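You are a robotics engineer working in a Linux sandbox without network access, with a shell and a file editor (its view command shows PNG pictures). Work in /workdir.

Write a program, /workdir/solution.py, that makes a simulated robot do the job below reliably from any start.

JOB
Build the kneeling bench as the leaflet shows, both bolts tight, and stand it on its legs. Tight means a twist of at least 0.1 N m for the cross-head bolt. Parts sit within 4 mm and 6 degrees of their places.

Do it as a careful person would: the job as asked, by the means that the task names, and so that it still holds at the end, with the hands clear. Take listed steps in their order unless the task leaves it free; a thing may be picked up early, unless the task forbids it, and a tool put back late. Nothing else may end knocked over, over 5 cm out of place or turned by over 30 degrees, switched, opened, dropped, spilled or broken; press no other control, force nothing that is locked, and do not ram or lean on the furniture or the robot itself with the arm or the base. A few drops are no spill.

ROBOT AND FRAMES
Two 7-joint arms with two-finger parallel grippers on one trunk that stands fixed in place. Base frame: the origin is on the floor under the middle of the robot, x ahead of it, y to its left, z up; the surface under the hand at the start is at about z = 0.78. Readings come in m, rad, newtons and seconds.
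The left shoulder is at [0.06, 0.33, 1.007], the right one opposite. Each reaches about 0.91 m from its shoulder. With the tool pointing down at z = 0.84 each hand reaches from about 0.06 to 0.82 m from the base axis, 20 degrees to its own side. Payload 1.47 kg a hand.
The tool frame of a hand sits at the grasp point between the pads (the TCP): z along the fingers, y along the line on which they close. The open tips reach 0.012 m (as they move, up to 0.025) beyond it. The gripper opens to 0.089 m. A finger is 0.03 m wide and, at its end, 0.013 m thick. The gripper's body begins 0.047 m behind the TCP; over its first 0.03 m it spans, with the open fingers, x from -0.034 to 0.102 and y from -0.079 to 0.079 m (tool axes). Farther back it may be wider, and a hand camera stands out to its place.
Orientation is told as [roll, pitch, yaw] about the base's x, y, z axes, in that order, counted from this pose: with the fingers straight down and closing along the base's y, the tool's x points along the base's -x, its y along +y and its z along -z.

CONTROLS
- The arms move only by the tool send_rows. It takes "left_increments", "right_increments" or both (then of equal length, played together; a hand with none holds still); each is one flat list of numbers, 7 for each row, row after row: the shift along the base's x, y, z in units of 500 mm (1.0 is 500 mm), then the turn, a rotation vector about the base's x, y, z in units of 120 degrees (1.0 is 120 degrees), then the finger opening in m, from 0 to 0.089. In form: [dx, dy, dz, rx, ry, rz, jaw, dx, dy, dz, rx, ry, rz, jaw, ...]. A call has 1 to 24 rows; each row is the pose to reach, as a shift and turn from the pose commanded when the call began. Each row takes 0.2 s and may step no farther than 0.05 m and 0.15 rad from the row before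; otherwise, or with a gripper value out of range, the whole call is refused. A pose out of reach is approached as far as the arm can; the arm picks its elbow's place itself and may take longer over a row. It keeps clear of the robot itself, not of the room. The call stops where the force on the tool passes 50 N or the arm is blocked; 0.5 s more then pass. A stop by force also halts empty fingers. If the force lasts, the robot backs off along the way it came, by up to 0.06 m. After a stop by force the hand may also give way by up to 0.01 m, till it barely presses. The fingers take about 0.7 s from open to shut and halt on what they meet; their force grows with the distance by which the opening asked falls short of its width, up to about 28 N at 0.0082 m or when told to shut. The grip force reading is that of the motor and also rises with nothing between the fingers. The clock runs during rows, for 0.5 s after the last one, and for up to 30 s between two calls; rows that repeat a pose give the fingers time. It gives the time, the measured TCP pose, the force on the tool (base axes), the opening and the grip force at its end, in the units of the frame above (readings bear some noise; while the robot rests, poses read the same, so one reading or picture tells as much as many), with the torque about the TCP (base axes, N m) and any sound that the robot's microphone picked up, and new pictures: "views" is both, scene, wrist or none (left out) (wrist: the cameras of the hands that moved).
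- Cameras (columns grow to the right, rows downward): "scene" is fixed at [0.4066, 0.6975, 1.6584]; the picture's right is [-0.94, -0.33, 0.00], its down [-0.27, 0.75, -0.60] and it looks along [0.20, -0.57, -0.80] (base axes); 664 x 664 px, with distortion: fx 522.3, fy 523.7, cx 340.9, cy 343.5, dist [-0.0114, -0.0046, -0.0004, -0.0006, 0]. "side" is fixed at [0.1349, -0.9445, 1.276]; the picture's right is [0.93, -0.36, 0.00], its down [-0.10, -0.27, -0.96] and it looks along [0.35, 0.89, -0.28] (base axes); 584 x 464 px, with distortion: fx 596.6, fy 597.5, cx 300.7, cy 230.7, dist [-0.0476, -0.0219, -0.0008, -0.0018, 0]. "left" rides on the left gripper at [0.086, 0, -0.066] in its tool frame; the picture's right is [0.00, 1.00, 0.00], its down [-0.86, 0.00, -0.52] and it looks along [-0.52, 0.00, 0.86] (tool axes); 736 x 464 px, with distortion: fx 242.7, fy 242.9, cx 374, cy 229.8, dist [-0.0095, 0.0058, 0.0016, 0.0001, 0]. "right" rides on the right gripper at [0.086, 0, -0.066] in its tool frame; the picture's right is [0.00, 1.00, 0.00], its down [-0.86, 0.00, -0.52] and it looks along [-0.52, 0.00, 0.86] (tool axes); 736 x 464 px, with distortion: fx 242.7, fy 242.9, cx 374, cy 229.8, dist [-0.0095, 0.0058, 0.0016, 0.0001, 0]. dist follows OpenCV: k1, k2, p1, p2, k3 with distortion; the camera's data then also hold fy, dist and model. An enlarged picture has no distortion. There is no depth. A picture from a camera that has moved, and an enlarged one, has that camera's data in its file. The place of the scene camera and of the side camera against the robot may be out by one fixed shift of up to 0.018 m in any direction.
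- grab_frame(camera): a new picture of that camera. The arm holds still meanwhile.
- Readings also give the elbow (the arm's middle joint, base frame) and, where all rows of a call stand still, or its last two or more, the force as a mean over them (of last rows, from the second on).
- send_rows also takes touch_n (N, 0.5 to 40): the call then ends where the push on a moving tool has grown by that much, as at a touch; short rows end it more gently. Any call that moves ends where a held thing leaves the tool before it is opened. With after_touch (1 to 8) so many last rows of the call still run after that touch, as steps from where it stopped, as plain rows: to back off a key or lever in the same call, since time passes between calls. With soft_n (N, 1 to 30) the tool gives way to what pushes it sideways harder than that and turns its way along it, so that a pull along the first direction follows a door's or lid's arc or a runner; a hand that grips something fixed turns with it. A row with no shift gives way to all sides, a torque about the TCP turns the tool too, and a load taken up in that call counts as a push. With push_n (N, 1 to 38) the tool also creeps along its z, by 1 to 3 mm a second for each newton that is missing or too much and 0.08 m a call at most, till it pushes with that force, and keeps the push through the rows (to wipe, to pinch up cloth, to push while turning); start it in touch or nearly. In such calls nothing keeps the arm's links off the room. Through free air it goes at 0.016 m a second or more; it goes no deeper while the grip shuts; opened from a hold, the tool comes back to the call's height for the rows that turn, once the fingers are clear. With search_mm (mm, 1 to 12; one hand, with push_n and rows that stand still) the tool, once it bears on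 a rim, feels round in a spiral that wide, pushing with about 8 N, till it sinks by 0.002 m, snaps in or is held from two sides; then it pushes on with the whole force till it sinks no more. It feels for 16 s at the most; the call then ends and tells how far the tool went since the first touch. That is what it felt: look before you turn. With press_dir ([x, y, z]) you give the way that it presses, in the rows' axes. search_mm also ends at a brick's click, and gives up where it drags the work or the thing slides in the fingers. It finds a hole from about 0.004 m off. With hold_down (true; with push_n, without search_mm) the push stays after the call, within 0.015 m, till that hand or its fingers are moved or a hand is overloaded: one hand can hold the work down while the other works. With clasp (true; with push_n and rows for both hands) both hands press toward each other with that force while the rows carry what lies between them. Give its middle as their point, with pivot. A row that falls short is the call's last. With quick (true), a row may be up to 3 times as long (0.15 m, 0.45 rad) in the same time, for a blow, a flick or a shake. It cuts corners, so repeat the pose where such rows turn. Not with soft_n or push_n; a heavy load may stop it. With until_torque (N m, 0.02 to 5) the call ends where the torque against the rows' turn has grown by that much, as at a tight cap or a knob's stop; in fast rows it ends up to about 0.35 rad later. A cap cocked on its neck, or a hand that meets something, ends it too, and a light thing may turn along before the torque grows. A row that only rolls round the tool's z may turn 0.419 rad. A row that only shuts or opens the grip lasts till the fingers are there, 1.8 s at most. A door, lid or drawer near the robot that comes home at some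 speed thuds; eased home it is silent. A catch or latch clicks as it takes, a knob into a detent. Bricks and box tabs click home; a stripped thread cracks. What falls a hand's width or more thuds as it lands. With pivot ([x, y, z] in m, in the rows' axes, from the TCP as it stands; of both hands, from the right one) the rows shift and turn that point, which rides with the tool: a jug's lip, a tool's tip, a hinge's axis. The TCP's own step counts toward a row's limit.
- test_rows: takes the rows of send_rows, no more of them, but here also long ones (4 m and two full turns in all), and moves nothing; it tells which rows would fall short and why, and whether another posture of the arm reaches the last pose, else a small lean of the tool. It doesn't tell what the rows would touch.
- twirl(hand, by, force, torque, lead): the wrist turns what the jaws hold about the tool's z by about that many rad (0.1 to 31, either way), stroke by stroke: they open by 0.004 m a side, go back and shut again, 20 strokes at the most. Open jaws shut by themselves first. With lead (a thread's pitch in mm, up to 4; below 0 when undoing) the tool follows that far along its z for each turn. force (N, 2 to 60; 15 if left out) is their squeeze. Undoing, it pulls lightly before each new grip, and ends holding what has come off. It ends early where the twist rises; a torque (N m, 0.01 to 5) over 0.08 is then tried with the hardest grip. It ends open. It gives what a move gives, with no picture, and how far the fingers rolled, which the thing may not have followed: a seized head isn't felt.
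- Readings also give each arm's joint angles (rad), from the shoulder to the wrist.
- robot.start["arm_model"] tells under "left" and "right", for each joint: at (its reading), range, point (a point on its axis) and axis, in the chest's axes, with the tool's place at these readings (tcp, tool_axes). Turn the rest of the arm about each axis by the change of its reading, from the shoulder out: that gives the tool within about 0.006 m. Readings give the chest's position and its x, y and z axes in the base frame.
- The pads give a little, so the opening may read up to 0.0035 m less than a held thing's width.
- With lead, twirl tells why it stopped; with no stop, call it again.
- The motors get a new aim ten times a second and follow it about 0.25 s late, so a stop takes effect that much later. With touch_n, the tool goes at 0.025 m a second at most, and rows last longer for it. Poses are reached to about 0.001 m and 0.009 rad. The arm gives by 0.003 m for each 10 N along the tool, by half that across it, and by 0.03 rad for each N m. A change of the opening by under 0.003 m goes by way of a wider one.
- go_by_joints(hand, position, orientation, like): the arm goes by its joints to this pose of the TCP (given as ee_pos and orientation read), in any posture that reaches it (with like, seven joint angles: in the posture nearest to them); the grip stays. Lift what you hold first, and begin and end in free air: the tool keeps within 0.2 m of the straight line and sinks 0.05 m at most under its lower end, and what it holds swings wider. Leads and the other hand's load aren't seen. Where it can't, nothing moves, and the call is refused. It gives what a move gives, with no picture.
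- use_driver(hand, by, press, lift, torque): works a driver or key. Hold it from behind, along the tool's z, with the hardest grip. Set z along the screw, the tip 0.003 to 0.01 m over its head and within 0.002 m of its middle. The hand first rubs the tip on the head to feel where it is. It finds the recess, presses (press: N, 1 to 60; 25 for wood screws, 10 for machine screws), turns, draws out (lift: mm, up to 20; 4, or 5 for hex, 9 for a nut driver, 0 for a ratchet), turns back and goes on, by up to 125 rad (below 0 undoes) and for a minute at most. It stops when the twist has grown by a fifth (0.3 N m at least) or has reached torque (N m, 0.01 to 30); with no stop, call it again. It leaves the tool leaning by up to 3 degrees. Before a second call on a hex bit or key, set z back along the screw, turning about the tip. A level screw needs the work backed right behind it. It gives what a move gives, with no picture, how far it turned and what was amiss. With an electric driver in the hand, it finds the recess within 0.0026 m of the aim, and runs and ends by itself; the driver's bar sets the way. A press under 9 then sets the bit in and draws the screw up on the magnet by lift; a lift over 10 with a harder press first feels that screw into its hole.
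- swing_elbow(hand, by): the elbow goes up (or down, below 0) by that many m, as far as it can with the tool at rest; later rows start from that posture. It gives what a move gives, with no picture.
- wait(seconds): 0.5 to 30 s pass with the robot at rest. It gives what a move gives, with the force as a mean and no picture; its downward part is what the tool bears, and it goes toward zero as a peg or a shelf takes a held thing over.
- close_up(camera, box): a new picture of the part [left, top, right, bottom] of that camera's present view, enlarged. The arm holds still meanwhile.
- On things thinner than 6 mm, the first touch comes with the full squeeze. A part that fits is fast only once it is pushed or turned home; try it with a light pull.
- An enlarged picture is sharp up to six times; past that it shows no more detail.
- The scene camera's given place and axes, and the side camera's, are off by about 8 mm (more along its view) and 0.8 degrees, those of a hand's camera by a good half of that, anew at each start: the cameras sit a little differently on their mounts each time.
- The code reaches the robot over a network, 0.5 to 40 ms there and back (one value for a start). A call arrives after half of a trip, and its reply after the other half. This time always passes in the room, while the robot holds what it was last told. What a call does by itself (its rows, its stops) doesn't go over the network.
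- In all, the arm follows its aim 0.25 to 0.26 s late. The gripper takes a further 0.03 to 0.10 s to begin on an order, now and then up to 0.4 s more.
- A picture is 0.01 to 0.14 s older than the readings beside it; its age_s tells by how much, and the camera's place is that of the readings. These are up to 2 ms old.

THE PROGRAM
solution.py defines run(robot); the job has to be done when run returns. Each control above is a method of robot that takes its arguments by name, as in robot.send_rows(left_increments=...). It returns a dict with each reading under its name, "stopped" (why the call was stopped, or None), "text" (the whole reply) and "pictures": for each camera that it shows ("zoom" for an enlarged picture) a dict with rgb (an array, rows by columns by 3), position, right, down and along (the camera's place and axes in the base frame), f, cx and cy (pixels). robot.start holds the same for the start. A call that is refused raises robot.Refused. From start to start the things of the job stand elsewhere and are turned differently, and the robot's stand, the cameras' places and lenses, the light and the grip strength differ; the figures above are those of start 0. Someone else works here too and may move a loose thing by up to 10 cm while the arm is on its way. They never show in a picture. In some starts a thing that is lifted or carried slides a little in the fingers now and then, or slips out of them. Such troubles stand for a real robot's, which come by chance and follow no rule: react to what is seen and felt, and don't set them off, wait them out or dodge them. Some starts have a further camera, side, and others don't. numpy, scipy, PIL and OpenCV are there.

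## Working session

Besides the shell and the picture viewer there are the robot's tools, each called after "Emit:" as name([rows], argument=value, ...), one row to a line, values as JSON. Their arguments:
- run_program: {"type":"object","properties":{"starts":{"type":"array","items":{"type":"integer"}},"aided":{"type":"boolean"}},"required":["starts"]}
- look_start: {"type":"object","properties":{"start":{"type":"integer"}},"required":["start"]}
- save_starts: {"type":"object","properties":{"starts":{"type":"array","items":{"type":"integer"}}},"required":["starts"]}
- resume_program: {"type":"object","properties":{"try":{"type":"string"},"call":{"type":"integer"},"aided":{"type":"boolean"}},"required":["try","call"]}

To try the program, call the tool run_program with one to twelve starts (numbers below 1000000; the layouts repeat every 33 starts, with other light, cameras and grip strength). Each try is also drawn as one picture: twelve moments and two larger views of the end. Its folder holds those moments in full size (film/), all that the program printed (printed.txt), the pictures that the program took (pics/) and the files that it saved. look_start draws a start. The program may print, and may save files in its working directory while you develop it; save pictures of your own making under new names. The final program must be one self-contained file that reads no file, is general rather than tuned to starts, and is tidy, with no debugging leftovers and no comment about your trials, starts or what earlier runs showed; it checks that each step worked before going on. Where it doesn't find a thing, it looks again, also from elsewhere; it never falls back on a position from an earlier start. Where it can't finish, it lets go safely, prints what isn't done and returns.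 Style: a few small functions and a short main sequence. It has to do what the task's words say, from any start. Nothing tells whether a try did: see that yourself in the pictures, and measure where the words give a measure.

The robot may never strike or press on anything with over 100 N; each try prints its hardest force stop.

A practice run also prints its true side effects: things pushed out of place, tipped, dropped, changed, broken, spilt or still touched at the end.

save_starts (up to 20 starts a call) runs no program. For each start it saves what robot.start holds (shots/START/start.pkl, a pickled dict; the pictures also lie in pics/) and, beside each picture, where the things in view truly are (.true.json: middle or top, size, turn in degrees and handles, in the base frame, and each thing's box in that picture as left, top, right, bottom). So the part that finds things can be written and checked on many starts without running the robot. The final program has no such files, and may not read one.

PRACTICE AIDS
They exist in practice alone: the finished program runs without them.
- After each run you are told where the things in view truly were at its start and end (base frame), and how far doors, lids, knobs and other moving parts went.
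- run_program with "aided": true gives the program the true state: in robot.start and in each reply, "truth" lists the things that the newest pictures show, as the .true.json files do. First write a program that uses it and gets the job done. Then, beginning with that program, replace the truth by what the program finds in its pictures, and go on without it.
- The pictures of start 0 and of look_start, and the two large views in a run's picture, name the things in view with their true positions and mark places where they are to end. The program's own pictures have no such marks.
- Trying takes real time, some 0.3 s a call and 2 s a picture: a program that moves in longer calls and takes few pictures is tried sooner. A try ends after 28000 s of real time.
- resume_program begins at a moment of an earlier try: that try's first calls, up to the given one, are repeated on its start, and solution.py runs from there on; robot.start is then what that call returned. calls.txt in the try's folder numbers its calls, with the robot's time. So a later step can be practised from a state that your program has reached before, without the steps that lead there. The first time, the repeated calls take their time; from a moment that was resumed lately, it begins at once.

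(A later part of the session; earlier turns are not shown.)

```bash
cd /workdir && cat src/c_robot.py src/d_plan.py
```

```text
# ---------------------------------------------------------------- the robot
# Tool axes: z along the fingers, y along their closing, x toward the hand's camera.

DOWNWARD = np.diag([-1.0, 1.0, -1.0])
MOUNT = np.array([0.0864, 0.0, -0.0661])
SHOULDERS = {"left": np.array([0.06, 0.33, 1.007]), "right": np.array([0.06, -0.33, 1.007])}
UPPER_ARM, FOREARM, WRIST_LENGTH, WRIST_OFFSET = 0.298, 0.351, 0.247, 0.076
TRUNK = np.array([box((-0.1, 0.17), (side * 0.22, side * 0.44), (0.7, 1.35)) for side in (-1, 1)])
OPEN, FINGERTIP, FINGER_HALF = 0.089, 0.0245, 0.016


def tool_down(point, yaw, lean=0.0):
    """Fingers down with the camera toward yaw; lean tips the fingers toward the camera's side."""
    return Pose(point, turn(UP * (yaw + np.pi)) @ DOWNWARD @ turn(Y * lean))


def tool_yaw(pose):
    """The camera's side of the tool, once the tool is swung straight down."""
    swing = unit(cross(pose.z, -UP)) * np.arccos(np.clip(-pose.z[2], -1, 1))
    return heading(turn(swing) @ pose.x)


@functools.lru_cache
def gripper_boxes(jaw):
    boxes = [box(0.036, 0.054, (-0.155, -0.047)), box((-0.062, -0.035), 0.019, (-0.125, -0.083)),
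             box((0.035, 0.113), 0.02, (-0.135, -0.066)), box(0.046, 0.046, (-0.3, -0.155))]
    for thick, along in ((0.013, (-0.015, FINGERTIP)), (0.026, (-0.035, -0.015)), (0.038, (-0.09, -0.033))):
        boxes += [box(FINGER_HALF, (side * jaw / 2, side * (jaw / 2 + thick)), along) for side in (-1, 1)]
    return np.array(boxes)


class View:
    """A picture and its camera."""

    def __init__(self, picture, shift=np.zeros(3), fix=np.zeros(6), in_front=np.zeros((0, 4, 3))):
        self.rgb, self.in_front = picture["rgb"], in_front
        axes = np.array([picture["right"], picture["down"], picture["along"]]).T
        self.mounted = Pose(picture["position"] - shift, Rotation.from_matrix(axes).as_matrix())
        self.f = np.array([picture["f"], picture.get("fy", picture["f"])])
        self.centre = np.array([picture["cx"], picture["cy"]])
        self.dist = picture.get("dist", np.zeros(5))
        self.size = np.array(self.rgb.shape[1::-1])
        self.adjust(fix)

    def adjust(self, fix):
        self.camera = self.mounted @ Pose(fix[:3], turn(fix[3:]))

    def pixels(self, points):
        local = (np.asarray(points) - self.camera.p) @ self.camera.R
        n = np.clip(local[..., :2] / np.maximum(local[..., 2:], 1e-6), -2.5, 2.5)
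        k1, k2, p1, p2, k3 = self.dist
        a, b = n[..., 0], n[..., 1]
        r2 = np.minimum(a * a + b * b, 4.0)
        skew = np.stack([2 * p1 * a * b + p2 * (r2 + 2 * a * a), p1 * (r2 + 2 * b * b) + 2 * p2 * a * b], -1)
        return (n * (1 + r2 * (k1 + r2 * (k2 + r2 * k3)))[..., None] + skew) * self.f + self.centre

    def colours(self):
        return np.log(cv2.GaussianBlur(self.rgb.astype(np.float32), (0, 0), 0.7) + 6)

    def table_tone(self, tone):
        """A tone's value on the table, which is the least red of the woods in the picture."""
        colours = self.colours[::4, ::4].reshape(-1, 3)
        steps = -np.diff(colours)
        wood = colours[np.all((steps > 0.15) & (steps < 0.9), axis=1)] if steps.max() > 0.15 else colours
        return np.median(wood[wood @ CHERRY <= np.median(wood @ CHERRY)] @ tone)

    def shows(self, points, blockers):
        """Which points lie in the picture, hidden neither by the gripper nor by other boxes."""
        boxes, pixels = np.concatenate([self.in_front, blockers]), self.pixels(points)
        axes = boxes[:, 1:] / np.square(boxes[:, 1:]).sum(2, keepdims=True)
        start = np.einsum("bij,bj->bi", axes, self.camera.p - boxes[:, 0])
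        step = np.tensordot(points - self.camera.p, axes, (-1, 2)) + 1e-12
        enter, leave = ((-np.sign(step) - start) / step).max(-1), ((np.sign(step) - start) / step).min(-1)
        hidden = ((enter < leave) & (enter < 0.995) & (enter > 0.02)).any(-1)
        return ~hidden & np.all((pixels >= 3) & (pixels < self.size - 4), axis=-1)

    def sample(self, image, points, outside=np.nan):
        """The image's values at a two-dimensional array of points in the room."""
        grid = self.pixels(points).astype(np.float32)
        return cv2.remap(image, grid[..., 0], grid[..., 1], cv2.INTER_LINEAR,
                         borderMode=cv2.BORDER_CONSTANT, borderValue=(outside,) * 3)


class Hand:
    """One arm with its gripper and camera."""

    def __init__(self, rig, side):
        self.rig, self.side, self.shoulder = rig, side, SHOULDERS[side]
        self.sign = 1 if side == "left" else -1
        self.jaw, self.fix, self.shifts = min(self.opening, OPEN), np.zeros(6), []
        self.lens = View(rig.reading["pictures"][side])
        self.mount = Pose(MOUNT, self.pose.R.T @ self.lens.camera.R)
        self.rest = tool_down([0.3, self.sign * 0.55, 1.15], self.sign * 1.0)

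    def read(self, name):
        return np.array(self.rig.reading[f"{self.side}_{name}"])

    opening = property(lambda self: float(self.read("opening")))
    other = property(lambda self: next(hand for hand in self.rig.hands if hand is not self))
    held = property(lambda self: next((part for part in self.rig.parts if part.carrier is self), None))

    @property
    def pose(self):
        return Pose(self.read("ee_pos"), Rotation.from_euler("xyz", self.read("orientation")).as_matrix() @ DOWNWARD)

    def wrist(self, pose):
        """The wrist joint's place, counted from the shoulder."""
        arm = pose.p - WRIST_LENGTH * pose.z - self.shoulder
        return arm - WRIST_OFFSET * unit(arm - (arm @ pose.z) * pose.z)

    def roll(self, pose):
        """About the last joint's angle at a pose: 0 with the camera on the far side."""
        return wrap(tool_yaw(pose) - heading(self.wrist(pose)))

    def spare_reach(self, pose):
        """How far the wrist is from the nearer of its outer and inner limits."""
        distance = length(self.wrist(pose))
        return min(UPPER_ARM + FOREARM - distance, distance - 0.14)

    def drawn_in(self, pose, spare=0.02):
        """The pose, brought level toward the shoulder until it is in reach."""
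        while length(self.wrist(pose)) > UPPER_ARM + FOREARM - spare and length(self.wrist(pose)[:2]) > 0.1:
            pose = pose + -0.005 * unit(at_height(self.wrist(pose), 0))
        return pose

    def boxes(self, pose, jaw):
        """The room that the gripper and the forearm take up, with the elbow only half raised."""
        wrist = self.wrist(pose)
        along = (UPPER_ARM ** 2 - FOREARM ** 2 + wrist @ wrist) / (2 * length(wrist))
        elbow = along * unit(wrist) + UP * 0.5 * np.sqrt(max(UPPER_ARM ** 2 - along ** 2, 0))
        half, side = (wrist - elbow) / 2, unit(cross(wrist - elbow, UP + 1e-6))
        forearm = [self.shoulder + elbow + half, half, 0.045 * side, 0.045 * cross(unit(half), side)]
        return np.concatenate([placed(gripper_boxes(jaw), pose), [forearm]])

    def spin_to(self, goal):
        """The turn about the vertical to a goal that stays within the last joint's range."""
        joint = self.sign * self.read("joint angles")[6]
        roll = joint + wrap(self.roll(self.pose) - joint)
        return self.roll(goal) - roll + wrap(heading(self.wrist(goal)) - heading(self.wrist(self.pose)))

    def rows(self, poses):
        now = self.pose
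        return {f"{self.side}_increments": [
            float(value) for pose in poses for value in
            (*(pose.p - now.p) / 0.5, *turn_vector(pose.R @ now.R.T) / np.radians(120), self.jaw)]}

    def follow(self, poses, **options):
        """Play the poses; true if a touch ended them. Any other stop is trouble."""
        while poses:
            count = 1
            while count < min(24, len(poses)) and length(turn_vector(poses[count].R @ self.pose.R.T)) < 2.9:
                count += 1
            reply = self.rig.call("send_rows", **self.rows(poses[:count]), **options)
            stopped = reply["stopped"]
            if stopped and "touch_n" in options and "as much as was asked" in stopped:
                return True
            if stopped or ("out of reach" in reply["text"] and not self.pose.near(poses[count - 1], 0.008)):
                raise Trouble(f"the {self.side} arm stopped: {stopped or 'out of reach'}")
            poses = poses[count:]
            if poses:
                poses = glide(self.pose, poses[0], 0.24)[:-1] + poses
        return False

    def move(self, goal, speed=0.1, pivot=None, **options):
        return self.follow(glide(self.pose, goal, speed, pivot=pivot), **options)

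    def shift(self, offset, speed=0.1, **options):
        return self.move(self.pose + offset, speed, **options)

    def settle(self, goal, point=None):
        """Go to a nearby pose, then shift until the tool, or a point that goes with it, is where it should be."""
        arm = np.zeros(3) if point is None else goal.inv @ point
        if not self.pose.near(goal, 0.0012):
            self.move(goal, 0.06)
        error = goal @ arm - self.pose @ arm
        if np.abs(error).max() > 0.0006:
            self.shift(0.9 * error)

    def grip(self, jaw):
        self.jaw = jaw
        self.follow([self.pose])

    def look(self, points=None, margin=0.0):
        """A picture from this hand, enlarged round the points if there are any."""
        if points is None:
            picture = self.rig.robot.grab_frame(camera=self.side)["pictures"][self.side]
        else:
            self.lens.camera, size = self.pose @ self.mount, self.lens.size
            pixels = self.lens.pixels(np.atleast_2d(points))
            pad = margin * self.lens.f[0] / length(np.atleast_2d(points) - self.lens.camera.p)[:, None]
            low, high = (pixels - pad).min(0), (pixels + pad).max(0)
            half = np.clip(((high - low) / size).max(), 1 / 6, 0.98) * size / 2
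            middle = np.clip((low + high) / 2, half, size - half)
            corners = [int(value) for value in (*(middle - half), *(middle + half))]
            picture = self.rig.robot.close_up(camera=self.side, box=corners)["pictures"]["zoom"]
        self.shifts.append(picture["position"] - self.pose @ MOUNT)
        return View(picture, np.median(self.shifts[-15:], axis=0), self.fix, self.boxes(self.pose, self.opening))


class Rig:
    """The robot with its latest readings, and the things that it knows of."""

    def __init__(self, robot):
        self.robot, self.reading = robot, robot.start
        self.hands = [Hand(self, side) for side in SHOULDERS]
        self.parts = [Part(TABLE_TOP, flat(UP * TABLE))]

    def call(self, name, **arguments):
        self.reading = getattr(self.robot, name)(**arguments)
        return self.reading

    def all(self, kind):
        return [part for part in self.parts if part.kind is kind]

    def one(self, kind):
        return self.all(kind)[0]

    def boxes(self, without=None):
        """The boxes of all things but those that go with a hand or part."""
        return np.concatenate([part.boxes for part in self.parts if not (without and part.goes_with(without))])

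    def riders(self, carrier):
        """The boxes of all that goes with a hand or part, in its own frame."""
        boxes = [part.boxes for part in self.parts if part.goes_with(carrier)]
        return placed(np.concatenate(boxes or [np.zeros((0, 4, 3))]), carrier.pose.inv)


# ---------------------------------------------------------------- choosing grips and ways

TRAVEL, CARRY = 1.05, TABLE + 0.04
Plan = namedtuple("Plan", "cost hand grip ways")


def pinch(point, yaw, lean, aside=0.0):
    """A grip, and its cost, whose lowest fingertip corner is level with a point that lies aside in the pads."""
    tool = tool_down((0, 0, 0), yaw, lean)
    rise = FINGER_HALF * abs(np.sin(lean)) + aside * np.sin(lean)
    return tool + (point + UP * rise - tool @ [aside, 0, FINGERTIP]), 8 * lean ** 2


def strain(hand, poses, jaw, obstacles):
    """How awkward some poses are for a hand; infinite if one is out of reach or touches something."""
    reach = np.array([hand.spare_reach(pose) for pose in poses])
    roll = np.abs([hand.roll(pose) for pose in poses])
    if reach.min() < 0.005 or roll.max() > 2.7:
        return np.inf
    free = gaps(np.concatenate([hand.boxes(pose, jaw) for pose in poses]), obstacles)
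    if free.min() < 0.0015:
        return np.inf
    return (0.02 / reach.min()) ** 2 + (roll.max() / 2.3) ** 4 + np.sum((0.008 / free) ** 2)


def best_ways(hand, part, grip, stations, budget=np.inf):
    """One way (a list of the part's poses) from each station, such that a grip suits them all; after their cost."""
    others, chains = hand.rig.boxes(part), [(0.0, [], None)]
    for station in stations:
        longer = []
        for way in station:
            poses = [pose @ grip for pose in way]
            own = strain(hand, poses, part.kind.jaw, np.concatenate([others, placed(part.kind.boxes, way[0])]))
            yaw = hand.roll(poses[0]) + heading(hand.wrist(poses[0]))
            longer.append(min(((cost + own + (0.1 * (yaw - last) ** 2 if ways else 0), ways + [way], yaw)
                               for cost, ways, last in chains), key=first))
        chains = [chain for chain in longer if chain[0] < budget]
        if not chains:
            return np.inf, None
    return min(chains, key=first)[:2]


def choose(rig, part, grips, *stations):
    """The hand and grip that serve best at all stations, each of which offers several ways."""
    best = Plan(np.inf, None, None, None)
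    for (grip, cost), hand in itertools.product(sorted(grips, key=lambda grip: grip[1]), rig.hands):
        if cost < best.cost:
            extra, ways = best_ways(hand, part, grip, stations, best.cost - cost)
            if ways:
                best = Plan(cost + extra, hand, grip, ways)
    return best


def upright_ways(part, pose, rise):
    return [[alike, alike + UP * rise / 2, alike + UP * rise] for alike in part.alike(pose)]


def detours():
    """Ways round things, cheapest first: extra height, a midpoint's shift, the turn's share on reaching and leaving it."""
    sides = [np.zeros(3)] + [far * flat(yaw=k * np.pi / 4).x for far in (0.08, 0.16, 0.26, 0.36) for k in range(8)]
    shares = {(0.5, 0.5): 0, (0, 0): 0.03, (1, 1): 0.03, (0, 1): 0.08}
    options = itertools.product((0, 0.015, 0.035, 0.06, 0.1, 0.14, 0.175, 0.23), sides, shares)
    return sorted(options, key=lambda option: 2.5 * option[0] + length(option[1]) + shares[option[2]])


def route(hand, goal):
    """Poses that take a hand to a goal, in reach and clear of all things, with its load over the table."""
    rig, start = hand.rig, hand.pose
    load, obstacles = rig.riders(hand), rig.boxes(hand)

    def room(pose):
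        carried = placed(load, pose)
        free = gaps(np.concatenate([hand.boxes(pose, hand.jaw), carried]), obstacles)
        if not len(load):
            return free
        return np.r_[free, gaps(carried, TRUNK), 0.07 - (rig.front.inv @ carried[0, 0])[1]]

    if len(load):
        hanging = placed(load, start)
        floor = CARRY + start.p[2] - (hanging[:, 0, 2] - np.abs(hanging[:, 1:, 2]).sum(1)).min()
    else:
        floor = TRAVEL if length((goal.p - start.p)[:2]) > 0.12 else max(start.p[2], goal.p[2])
    at_ends = np.minimum(room(start), room(goal)) - 0.002
    spin, speed = hand.spin_to(goal), 0.12 if len(load) else 0.22
    swing = turn_vector(goal.R @ (turn(UP * spin) @ start.R).T)
    for margin, (rise, side, shares) in itertools.product((0.018, 0.008), detours()):
        over, onto = (hand.drawn_in(end.at_height(max(end.p[2], floor + rise)), 0.004) for end in (start, goal))
        middle = [hand.drawn_in(Pose((over.p + onto.p) / 2 + side, turn(share * swing) @ turn(UP * share * spin) @ start.R))
                  for share in shares]
        stops, spins = [start, over, *middle, onto, goal], spin * np.diff([0, 0, *shares, 1, 1])
        poses = [pose for a, b, part in zip(stops, stops[1:], spins) if not a.near(b, 1e-4)
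                 for pose in glide(a, b, speed, part)]
        mixed = [pose for k in (3, 1, 5, 0, 2, 4) for pose in poses[k::6]]
        if all(hand.spare_reach(pose) > 0 and np.all(room(pose) >= np.minimum(margin, at_ends)) for pose in mixed):
            return poses
    raise Trouble(f"no free way for the {hand.side} hand")


def park(hand):
    if not hand.pose.near(hand.rest, 0.03):
        hand.follow(route(hand, hand.rest))


def travel(hand, goal):
    park(hand.other)
    hand.follow(route(hand, goal))
```

```bash
cd /workdir && cat src/e_fit.py src/f_sight.py
```

```text
# ---------------------------------------------------------------- fitting a thing's outline to pictures

def silhouette(view, part, motion, blockers):
    """The visible points of a part's outline and marks once it is moved, with the directions that lead out."""
    looks, pose = part.kind.looks, motion @ part.pose
    points, tangents, *faces = placed(looks.edges, pose).transpose(1, 0, 2)
    rays = unit(points - view.camera.p)
    outward = unit(cross(tangents, rays))
    outward *= np.sign((outward * (faces[0] + faces[1])).sum(1))[:, None]
    keep = (faces[0] * rays).sum(1) * (faces[1] * rays).sum(1) < 0
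    points, outward = (points + looks.rounding * outward)[keep], outward[keep]
    if len(looks.marks) and unit(view.camera.p - pose.p) @ pose.z > 0.2:
        marks, tangents = pose @ looks.marks[:, 0], looks.marks[:, 1] @ pose.R.T
        points, outward = np.r_[points, marks], np.r_[outward, unit(cross(tangents, marks - view.camera.p))]
    keep = view.shows(points, blockers)
    return points[keep], outward[keep]


W=[.6,0,.4,1]
def edge_profiles(view, points, outward, reach, tone):
    """How much each place on lines across the outline looks like the part's edge; with the lines' steps."""
    steps = np.maximum(reach / 44, 0.6 * length(points - view.camera.p) / view.f[0])
    lines = points[:, None] + (steps[:, None] * np.arange(-48, 49))[..., None] * outward[:, None]
    colours = view.sample(view.colours, lines)
    drop = np.nan_to_num(ndimage.correlate1d(colours, [0.2, 0.4, 0.4, 0, -0.4, -0.4, -0.2], axis=1))
    toned, contrast = drop @ tone, length(drop) / 0.2
    return (W[0] * toned + W[1] * np.abs(toned)) / (1 + np.abs(toned)) + W[2] * contrast / (W[3] + contrast), steps


@functools.lru_cache
def trial_moves(count):
    """Trial weights for so many motions: none, each motion by itself, and a fixed scatter of mixtures."""
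    single = (np.linspace(-1, 1, 16)[:, None, None] * np.eye(count)).reshape(-1, count)
    scatter = np.random.default_rng(0).uniform(-1, 1, (400 * count, count))
    return np.concatenate([np.zeros((1, count)), single, scatter, scatter[::3] / 2])


def fit(rig, views, parts, motions, pivot, rounds=9):
    """Move parts together until their outlines lie on edges in the pictures; gives the motion and its match.

    Each row of motions is the farthest shift and turn (about a pivot) to try in one direction."""
    motion, trials = Pose(), trial_moves(len(motions))
    for scale in 0.62 ** np.arange(rounds):
        score, count = np.zeros(len(trials)), 0
        for view, part in itertools.product(views, parts):
            others = [placed(other.boxes, motion) if other in parts else other.boxes
                      for other in rig.parts[1:] if other is not part]
            points, outward = silhouette(view, part, motion, np.concatenate(others + [np.zeros((0, 4, 3))]))
            if len(points):
                slopes = scale * np.c_[outward, cross(points - motion @ pivot, outward)] @ motions.T
                table, steps = edge_profiles(view, points, outward, np.abs(slopes).sum(1), part.kind.looks.tone)
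                slack = np.median(np.abs(slopes).sum(1) / steps) / 7
                table = ndimage.gaussian_filter1d(ndimage.maximum_filter1d(table, 1 + 2 * int(slack)), 0.3 + slack / 2)
                places = (trials @ (slopes / steps[:, None]).T + 48 + 97 * np.arange(len(points))).astype(np.float32)
                whole, table = places.astype(int), table.ravel()
                score += (table[whole] + (places - whole) * (table[whole + 1] - table[whole])).sum(1)
                count += len(points)
        best = np.argmax(score - 0.002 * count * scale * length(trials))
        step = scale * trials[best] @ motions
        motion = motion.turned(step[3:], motion @ pivot) + step[:3]
    return motion, score[best] / (count + 10)


def shifts(*vectors):
    return np.c_[vectors, np.zeros((len(vectors), 3))]


def turns(*vectors):
    return np.c_[np.zeros((len(vectors), 3)), vectors]


def level_motions(reach, spin):
    return np.r_[shifts(X * reach, Y * reach), turns(UP * spin)]


def grid(frame, half, step):
    """Points on a frame's x-y plane, with rows along x."""
    xs, ys = (np.arange(-round(h / step), round(h / step) + 1) * step for h in np.broadcast_to(half, 2))
    return frame.p + xs[:, None, None] * frame.x + ys[None, :, None] * frame.y


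def edge_field(views, points, tone, blockers):
    """What the views show on a level grid: the tone, its fall and the contrast's axis (as complex numbers)."""
    field, seen = np.zeros((3, *points.shape[:2]), np.complex64), 1
    for view in views:
        colours = view.sample(view.colours, points)
        shown = view.shows(points[::3, ::3], blockers).repeat(3, 0).repeat(3, 1)
        colours[~shown[:len(points), :points.shape[1]]] = np.nan
        falls = np.gradient(cv2.GaussianBlur(colours, (5, 5), 0.9), axis=(0, 1))
        fall = -3 * np.nan_to_num(falls[0] + 1j * falls[1])
        toned, contrast = fall @ tone, np.square(fall / 0.2).sum(2)
        excess = np.nan_to_num(colours @ tone - view.table_tone(tone))
        field += [np.clip(np.minimum(excess - 0.5, 8 - excess), 0, 1),
                  0.6 * toned / (1 + np.abs(toned)), 0.4 * contrast / (1 + np.abs(contrast))]
        seen = seen + ~np.isnan(colours[..., 0])
    return field / seen


def top_rim(part):
    """The height of the rim of a part's top face, and as complex numbers its points and their ways outward."""
    points, tangents, *faces = placed(part.kind.looks.edges, part.pose).transpose(1, 0, 2)
    keep = (faces[0][:, 2] > 0.8) != (faces[1][:, 2] > 0.8)
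    outward = unit(cross(tangents, UP))
    outward *= np.sign((outward * (faces[0] + faces[1])).sum(1))[:, None]
    places = points + part.kind.looks.rounding * outward - part.pose.p
    return points[keep, 2].mean(), places[keep] @ [1, 1j, 0], outward[keep] @ [1, 1j, 0]


def guesses(rig, views, part, area, half, count):
    """The likeliest poses for a part, shifted and turned about the vertical within an area."""
    height, rim, outward = top_rim(part)
    step = np.clip(np.abs(rim).max() / 6, 0.0015, 0.004)
    pad = int(np.abs(rim).max() / step) + 5
    points = grid(area.at_height(height), np.add(half, pad * step), step)
    field = edge_field(views, points, part.kind.looks.tone, rig.boxes(part)[1:])
    field = ndimage.gaussian_filter(np.array([field[0].real, *field[1:].real, *field[1:].imag]), (0, 0.8, 0.8))
    points, best, best_yaw = points[pad:-pad, pad:-pad], -1.0, 0.0

    def shifted(layers, place):
        i, j = (pad + round(value / step) for value in (place.real, place.imag))
        return layers[..., i:i + points.shape[0], j:j + points.shape[1]]

    for yaw in np.arange(0, np.pi, 1.5 / (pad - 2)) if np.ptp(np.abs(rim)) > step else [0]:
        spin, score = np.exp(1j * (yaw - heading(area.x))), 0
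        for way in np.unique(np.round(outward, 1)):
            ways = np.array([way * spin, (way * spin) ** 2])
            response = np.tensordot(np.float32([*ways.real, *ways.imag]), field[1:], 1)
            score = score + sum(shifted(response, place * spin) for place in rim[np.round(outward, 1) == way])
        inside, outside = (np.mean([shifted(field[0], place * spin) for place in places[::3]], axis=0)
                           for places in (0.6 * rim, rim + 3 * step * outward))
        score *= np.maximum(inside - 0.7 * outside, 0)
        best, best_yaw = np.maximum(best, score), np.where(score > best, yaw, best_yaw)
    peaks = np.argwhere(best == ndimage.maximum_filter(best, 7))
    peaks = sorted(map(tuple, peaks), key=lambda peak: -best[peak])[:count]
    return [(best[peak] / len(rim), Pose(at_height(points[peak], part.pose.p[2]), turn(UP * best_yaw[peak]) @ part.pose.R))
            for peak in peaks]


def refit(rig, views, part, motions, rounds=9, pivot=None):
    """Fit a part, with all that rides on it, and leave it there; gives the match."""
    group = [part] + [other for other in rig.parts if other.carrier is part]
    motion, match = fit(rig, views, group, motions, part.boxes[0, 0] if pivot is None else pivot, rounds)
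    part.put(motion @ part.pose, part.carrier)
    return match


def search(rig, views, part, rests, area, half):
    """Put a part where the views show it best, resting in one of some ways within an area; true if it is there."""
    found, size = [(0.0, 0.0, part.pose)], length(part.kind.boxes[0][1:3]).max()
    for rest in rests:
        part.put(rest)
        for score, guess in guesses(rig, views, part, area, half, 5):
            for yaw in (0, np.pi)[:1 + part.kind.turns % 2]:
                part.put(guess.turned(UP * yaw, guess.p))
                match = refit(rig, views, part, level_motions(0.01, 0.012 / size), 5)
                others = [other.boxes for other in rig.parts if other.kind.looks and not other.goes_with(part)]
                if not others or gaps(part.boxes, np.concatenate(others)).min() > -0.006:
                    found.append((match * np.cbrt(score), match, part.pose))
    globals()['LAST']=sorted(found,key=first)[::-1]+found
    part.put(max(found, key=first)[2])
    return len(found) > 1 and refit(rig, views, part, level_motions(0.005, 0.008 / size)) > part.kind.looks.least

# ---------------------------------------------------------------- finding things

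def disc(radius, step, inner=0.0):
    n = int(radius / step) + 2
    r = np.hypot(*np.mgrid[-n:n + 1, -n:n + 1]) * step
    weights = np.clip((radius - r) / step + 0.5, 0, 1) * (np.clip((r - inner) / step + 0.5, 0, 1) if inner else 1)
    return (weights / weights.sum()).astype(np.float32)


def peak(score):
    """The place of a map's greatest value, to a fraction of a cell, from the map's middle."""
    i, j = np.unravel_index(np.argmax(score[1:-1, 1:-1]), np.array(score.shape) - 2)
    fine = [0.5 * (a - c) / min(a - 2 * b + c, -1e-9) for a, b, c in (score[i:i + 3, j + 1], score[i + 1, j:j + 3])]
    return np.array([i, j]) + 1 + np.clip(fine, -1, 1) - (np.array(score.shape) - 1) / 2, score[i + 1, j + 1]


def find_insert(view, near, reach):
    """A brass ring round a dark hole, within reach of a point; gives the point and the match."""
    step = 0.0002
    patch = np.nan_to_num(view.sample(view.rgb.astype(np.float32), grid(flat(near), reach + 0.011, step)))
    light = np.log(patch.sum(2) + 30)
    yellow = (patch[..., 1] - patch[..., 2]) / (patch[..., 0] + 20)
    mean = lambda image, outer, inner=0.0: cv2.filter2D(image, -1, disc(outer, step, inner))
    ring = mean(yellow, 0.0064, 0.0048) - mean(yellow, 0.0080, 0.0064)
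    dark = mean(light, 0.0062, 0.0042) - mean(light, 0.0027)
    offset, match = peak(ring * np.clip(dark, 0, 0.6) / 0.6)
    return near + [*(offset * step), 0], match


def lookout(hand, point, height, lean=0.54):
    """A pose in reach with the hand's camera about over a point; at the usual lean it looks straight down."""
    tool = tool_down(at_height(point, height), heading(point - hand.shoulder), lean)
    return hand.drawn_in(tool + -0.04 * at_height(tool.x, 0), 0.03)


def look_down(rig, point):
    """A wide and an enlarged picture of the table round a point, by the hand on that side."""
    hand = min(rig.hands, key=lambda hand: length(point - hand.shoulder))
    travel(hand, lookout(hand, point, 1.15))
    return [hand.look(), hand.look(at_height(point, TABLE) + 0.04 * unit(at_height(hand.pose.x, 0)), 0.2)]


def find(rig, views, part, rests, area, half):
    """Search an area for a part, with more pictures from other places for as long as it does not show."""
    for spot in ((0, 0), (0.5, 0.3), (-0.5, 0.3), (0.4, -0.4), (-0.4, -0.4), None):
        if search(rig, views, part, rests, area, half):
            return
        if spot:
            views += look_down(rig, area @ [*np.multiply(spot, half), 0])
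    raise Trouble(f"the {part.kind.name} is not to be seen")


def calibrate(hand):
    """Find how the hand's camera sits on its mount, and the seat, from several views of the two inserts."""
    seat, seen = hand.rig.one(SEAT), []

    def errors(x):
        pose = flat([x[6], x[7], SEAT_TOP + x[9]], x[8])
        for view, _, _ in seen:
            view.adjust(x[:6])
        misses = [1000 * (view.pixels(pose @ insert) - pixel) / view.f for view, insert, pixel in seen]
        return np.r_[np.ravel(misses), 1500 * x[9], 100 * x[:3], 70 * x[3:6]]

    for along, height, yaw in ((0.15, 0.27, 0), (-0.15, 0.27, 0), (0, 0.25, -1.3 * hand.sign),
                               (0, 0.05, -1.35), (0, 0.05, 1.35)):
        pose = tool_down(seat.pose @ [along * hand.sign, 0, height], heading(-seat.pose.y) + yaw)
        if height < 0.1 and strain(hand, [pose], OPEN, hand.rig.boxes()) == np.inf:
            continue
        travel(hand, hand.drawn_in(pose))
        for insert in INSERTS:
            view = hand.look(seat.pose @ insert, 0.025)
            point, match = find_insert(view, seat.pose @ insert, 0.015)
            if match > 0.03 and view.shows(point + 0.008 * np.array([X, -X, Y, -Y]), hand.rig.boxes(seat)).all():
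                seen.append((view, insert, view.pixels(point)))
        if len(seen) < 2:
            raise Trouble("the seat's inserts are not to be seen")
        start = np.r_[hand.fix, seat.pose.p[:2], heading(seat.pose.x), 0]
        result = least_squares(errors, start, x_scale=0.001, loss="soft_l1", f_scale=2.0)
        hand.fix = result.x[:6]
        seat.put(flat([*result.x[6:8], SEAT_TOP], result.x[8]))
    return result, len(seen)


def find_seat(rig, views):
    seat = Part(SEAT, flat(UP * SEAT_TOP))
    find(rig, views, seat, [seat.pose], flat([0.42, 0, 0], np.pi / 2), (0.45, 0.25))
    rig.parts.append(Part(SEAT, seat.pose @ flat(yaw=0 if seat.pose.y[0] < 0 else np.pi)))


def survey(rig):
    """Find all the other things, which stand behind and beside the seat."""
    spots = ((0.38, 0.0), (0.28, -0.2), (0.14, -0.2), (0.03, -0.12), (-0.16, -0.15))
    views = [view for spot in spots for view in look_down(rig, rig.front @ [*spot, 0])]
    for kind, height in ((MAT, TABLE), (DRIVER, DRIVER_TIP), (HAND_DRIVER, DRIVER_TIP), (LEG, LEG_FOOT), (LEG, LEG_FOOT),
                         (BAR, TABLE + 0.009), (BOLT, TABLE + 0.039), (BOLT, TABLE + 0.039)):
        part = Part(kind, flat(UP * height))
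        find(rig, views, part, [part.pose], rig.front @ Pose([0.1, -0.2, 0]), (0.45, 0.32))
        rig.parts.append(part)
    left, right = sorted((leg.pose.p for leg in rig.all(LEG)), key=lambda point: -point @ rig.front.x)
    electric, manual = rig.one(DRIVER).pose.p, rig.one(HAND_DRIVER).pose.p
    rig.parts += [Part(HOLDER, flat(at_height(left + 0.06 * unit(right - left), TABLE), heading(right - left))),
                  Part(TOOL_BLOCK, flat(at_height((electric + manual) / 2, TABLE), heading(manual - electric)))]
    return views
```

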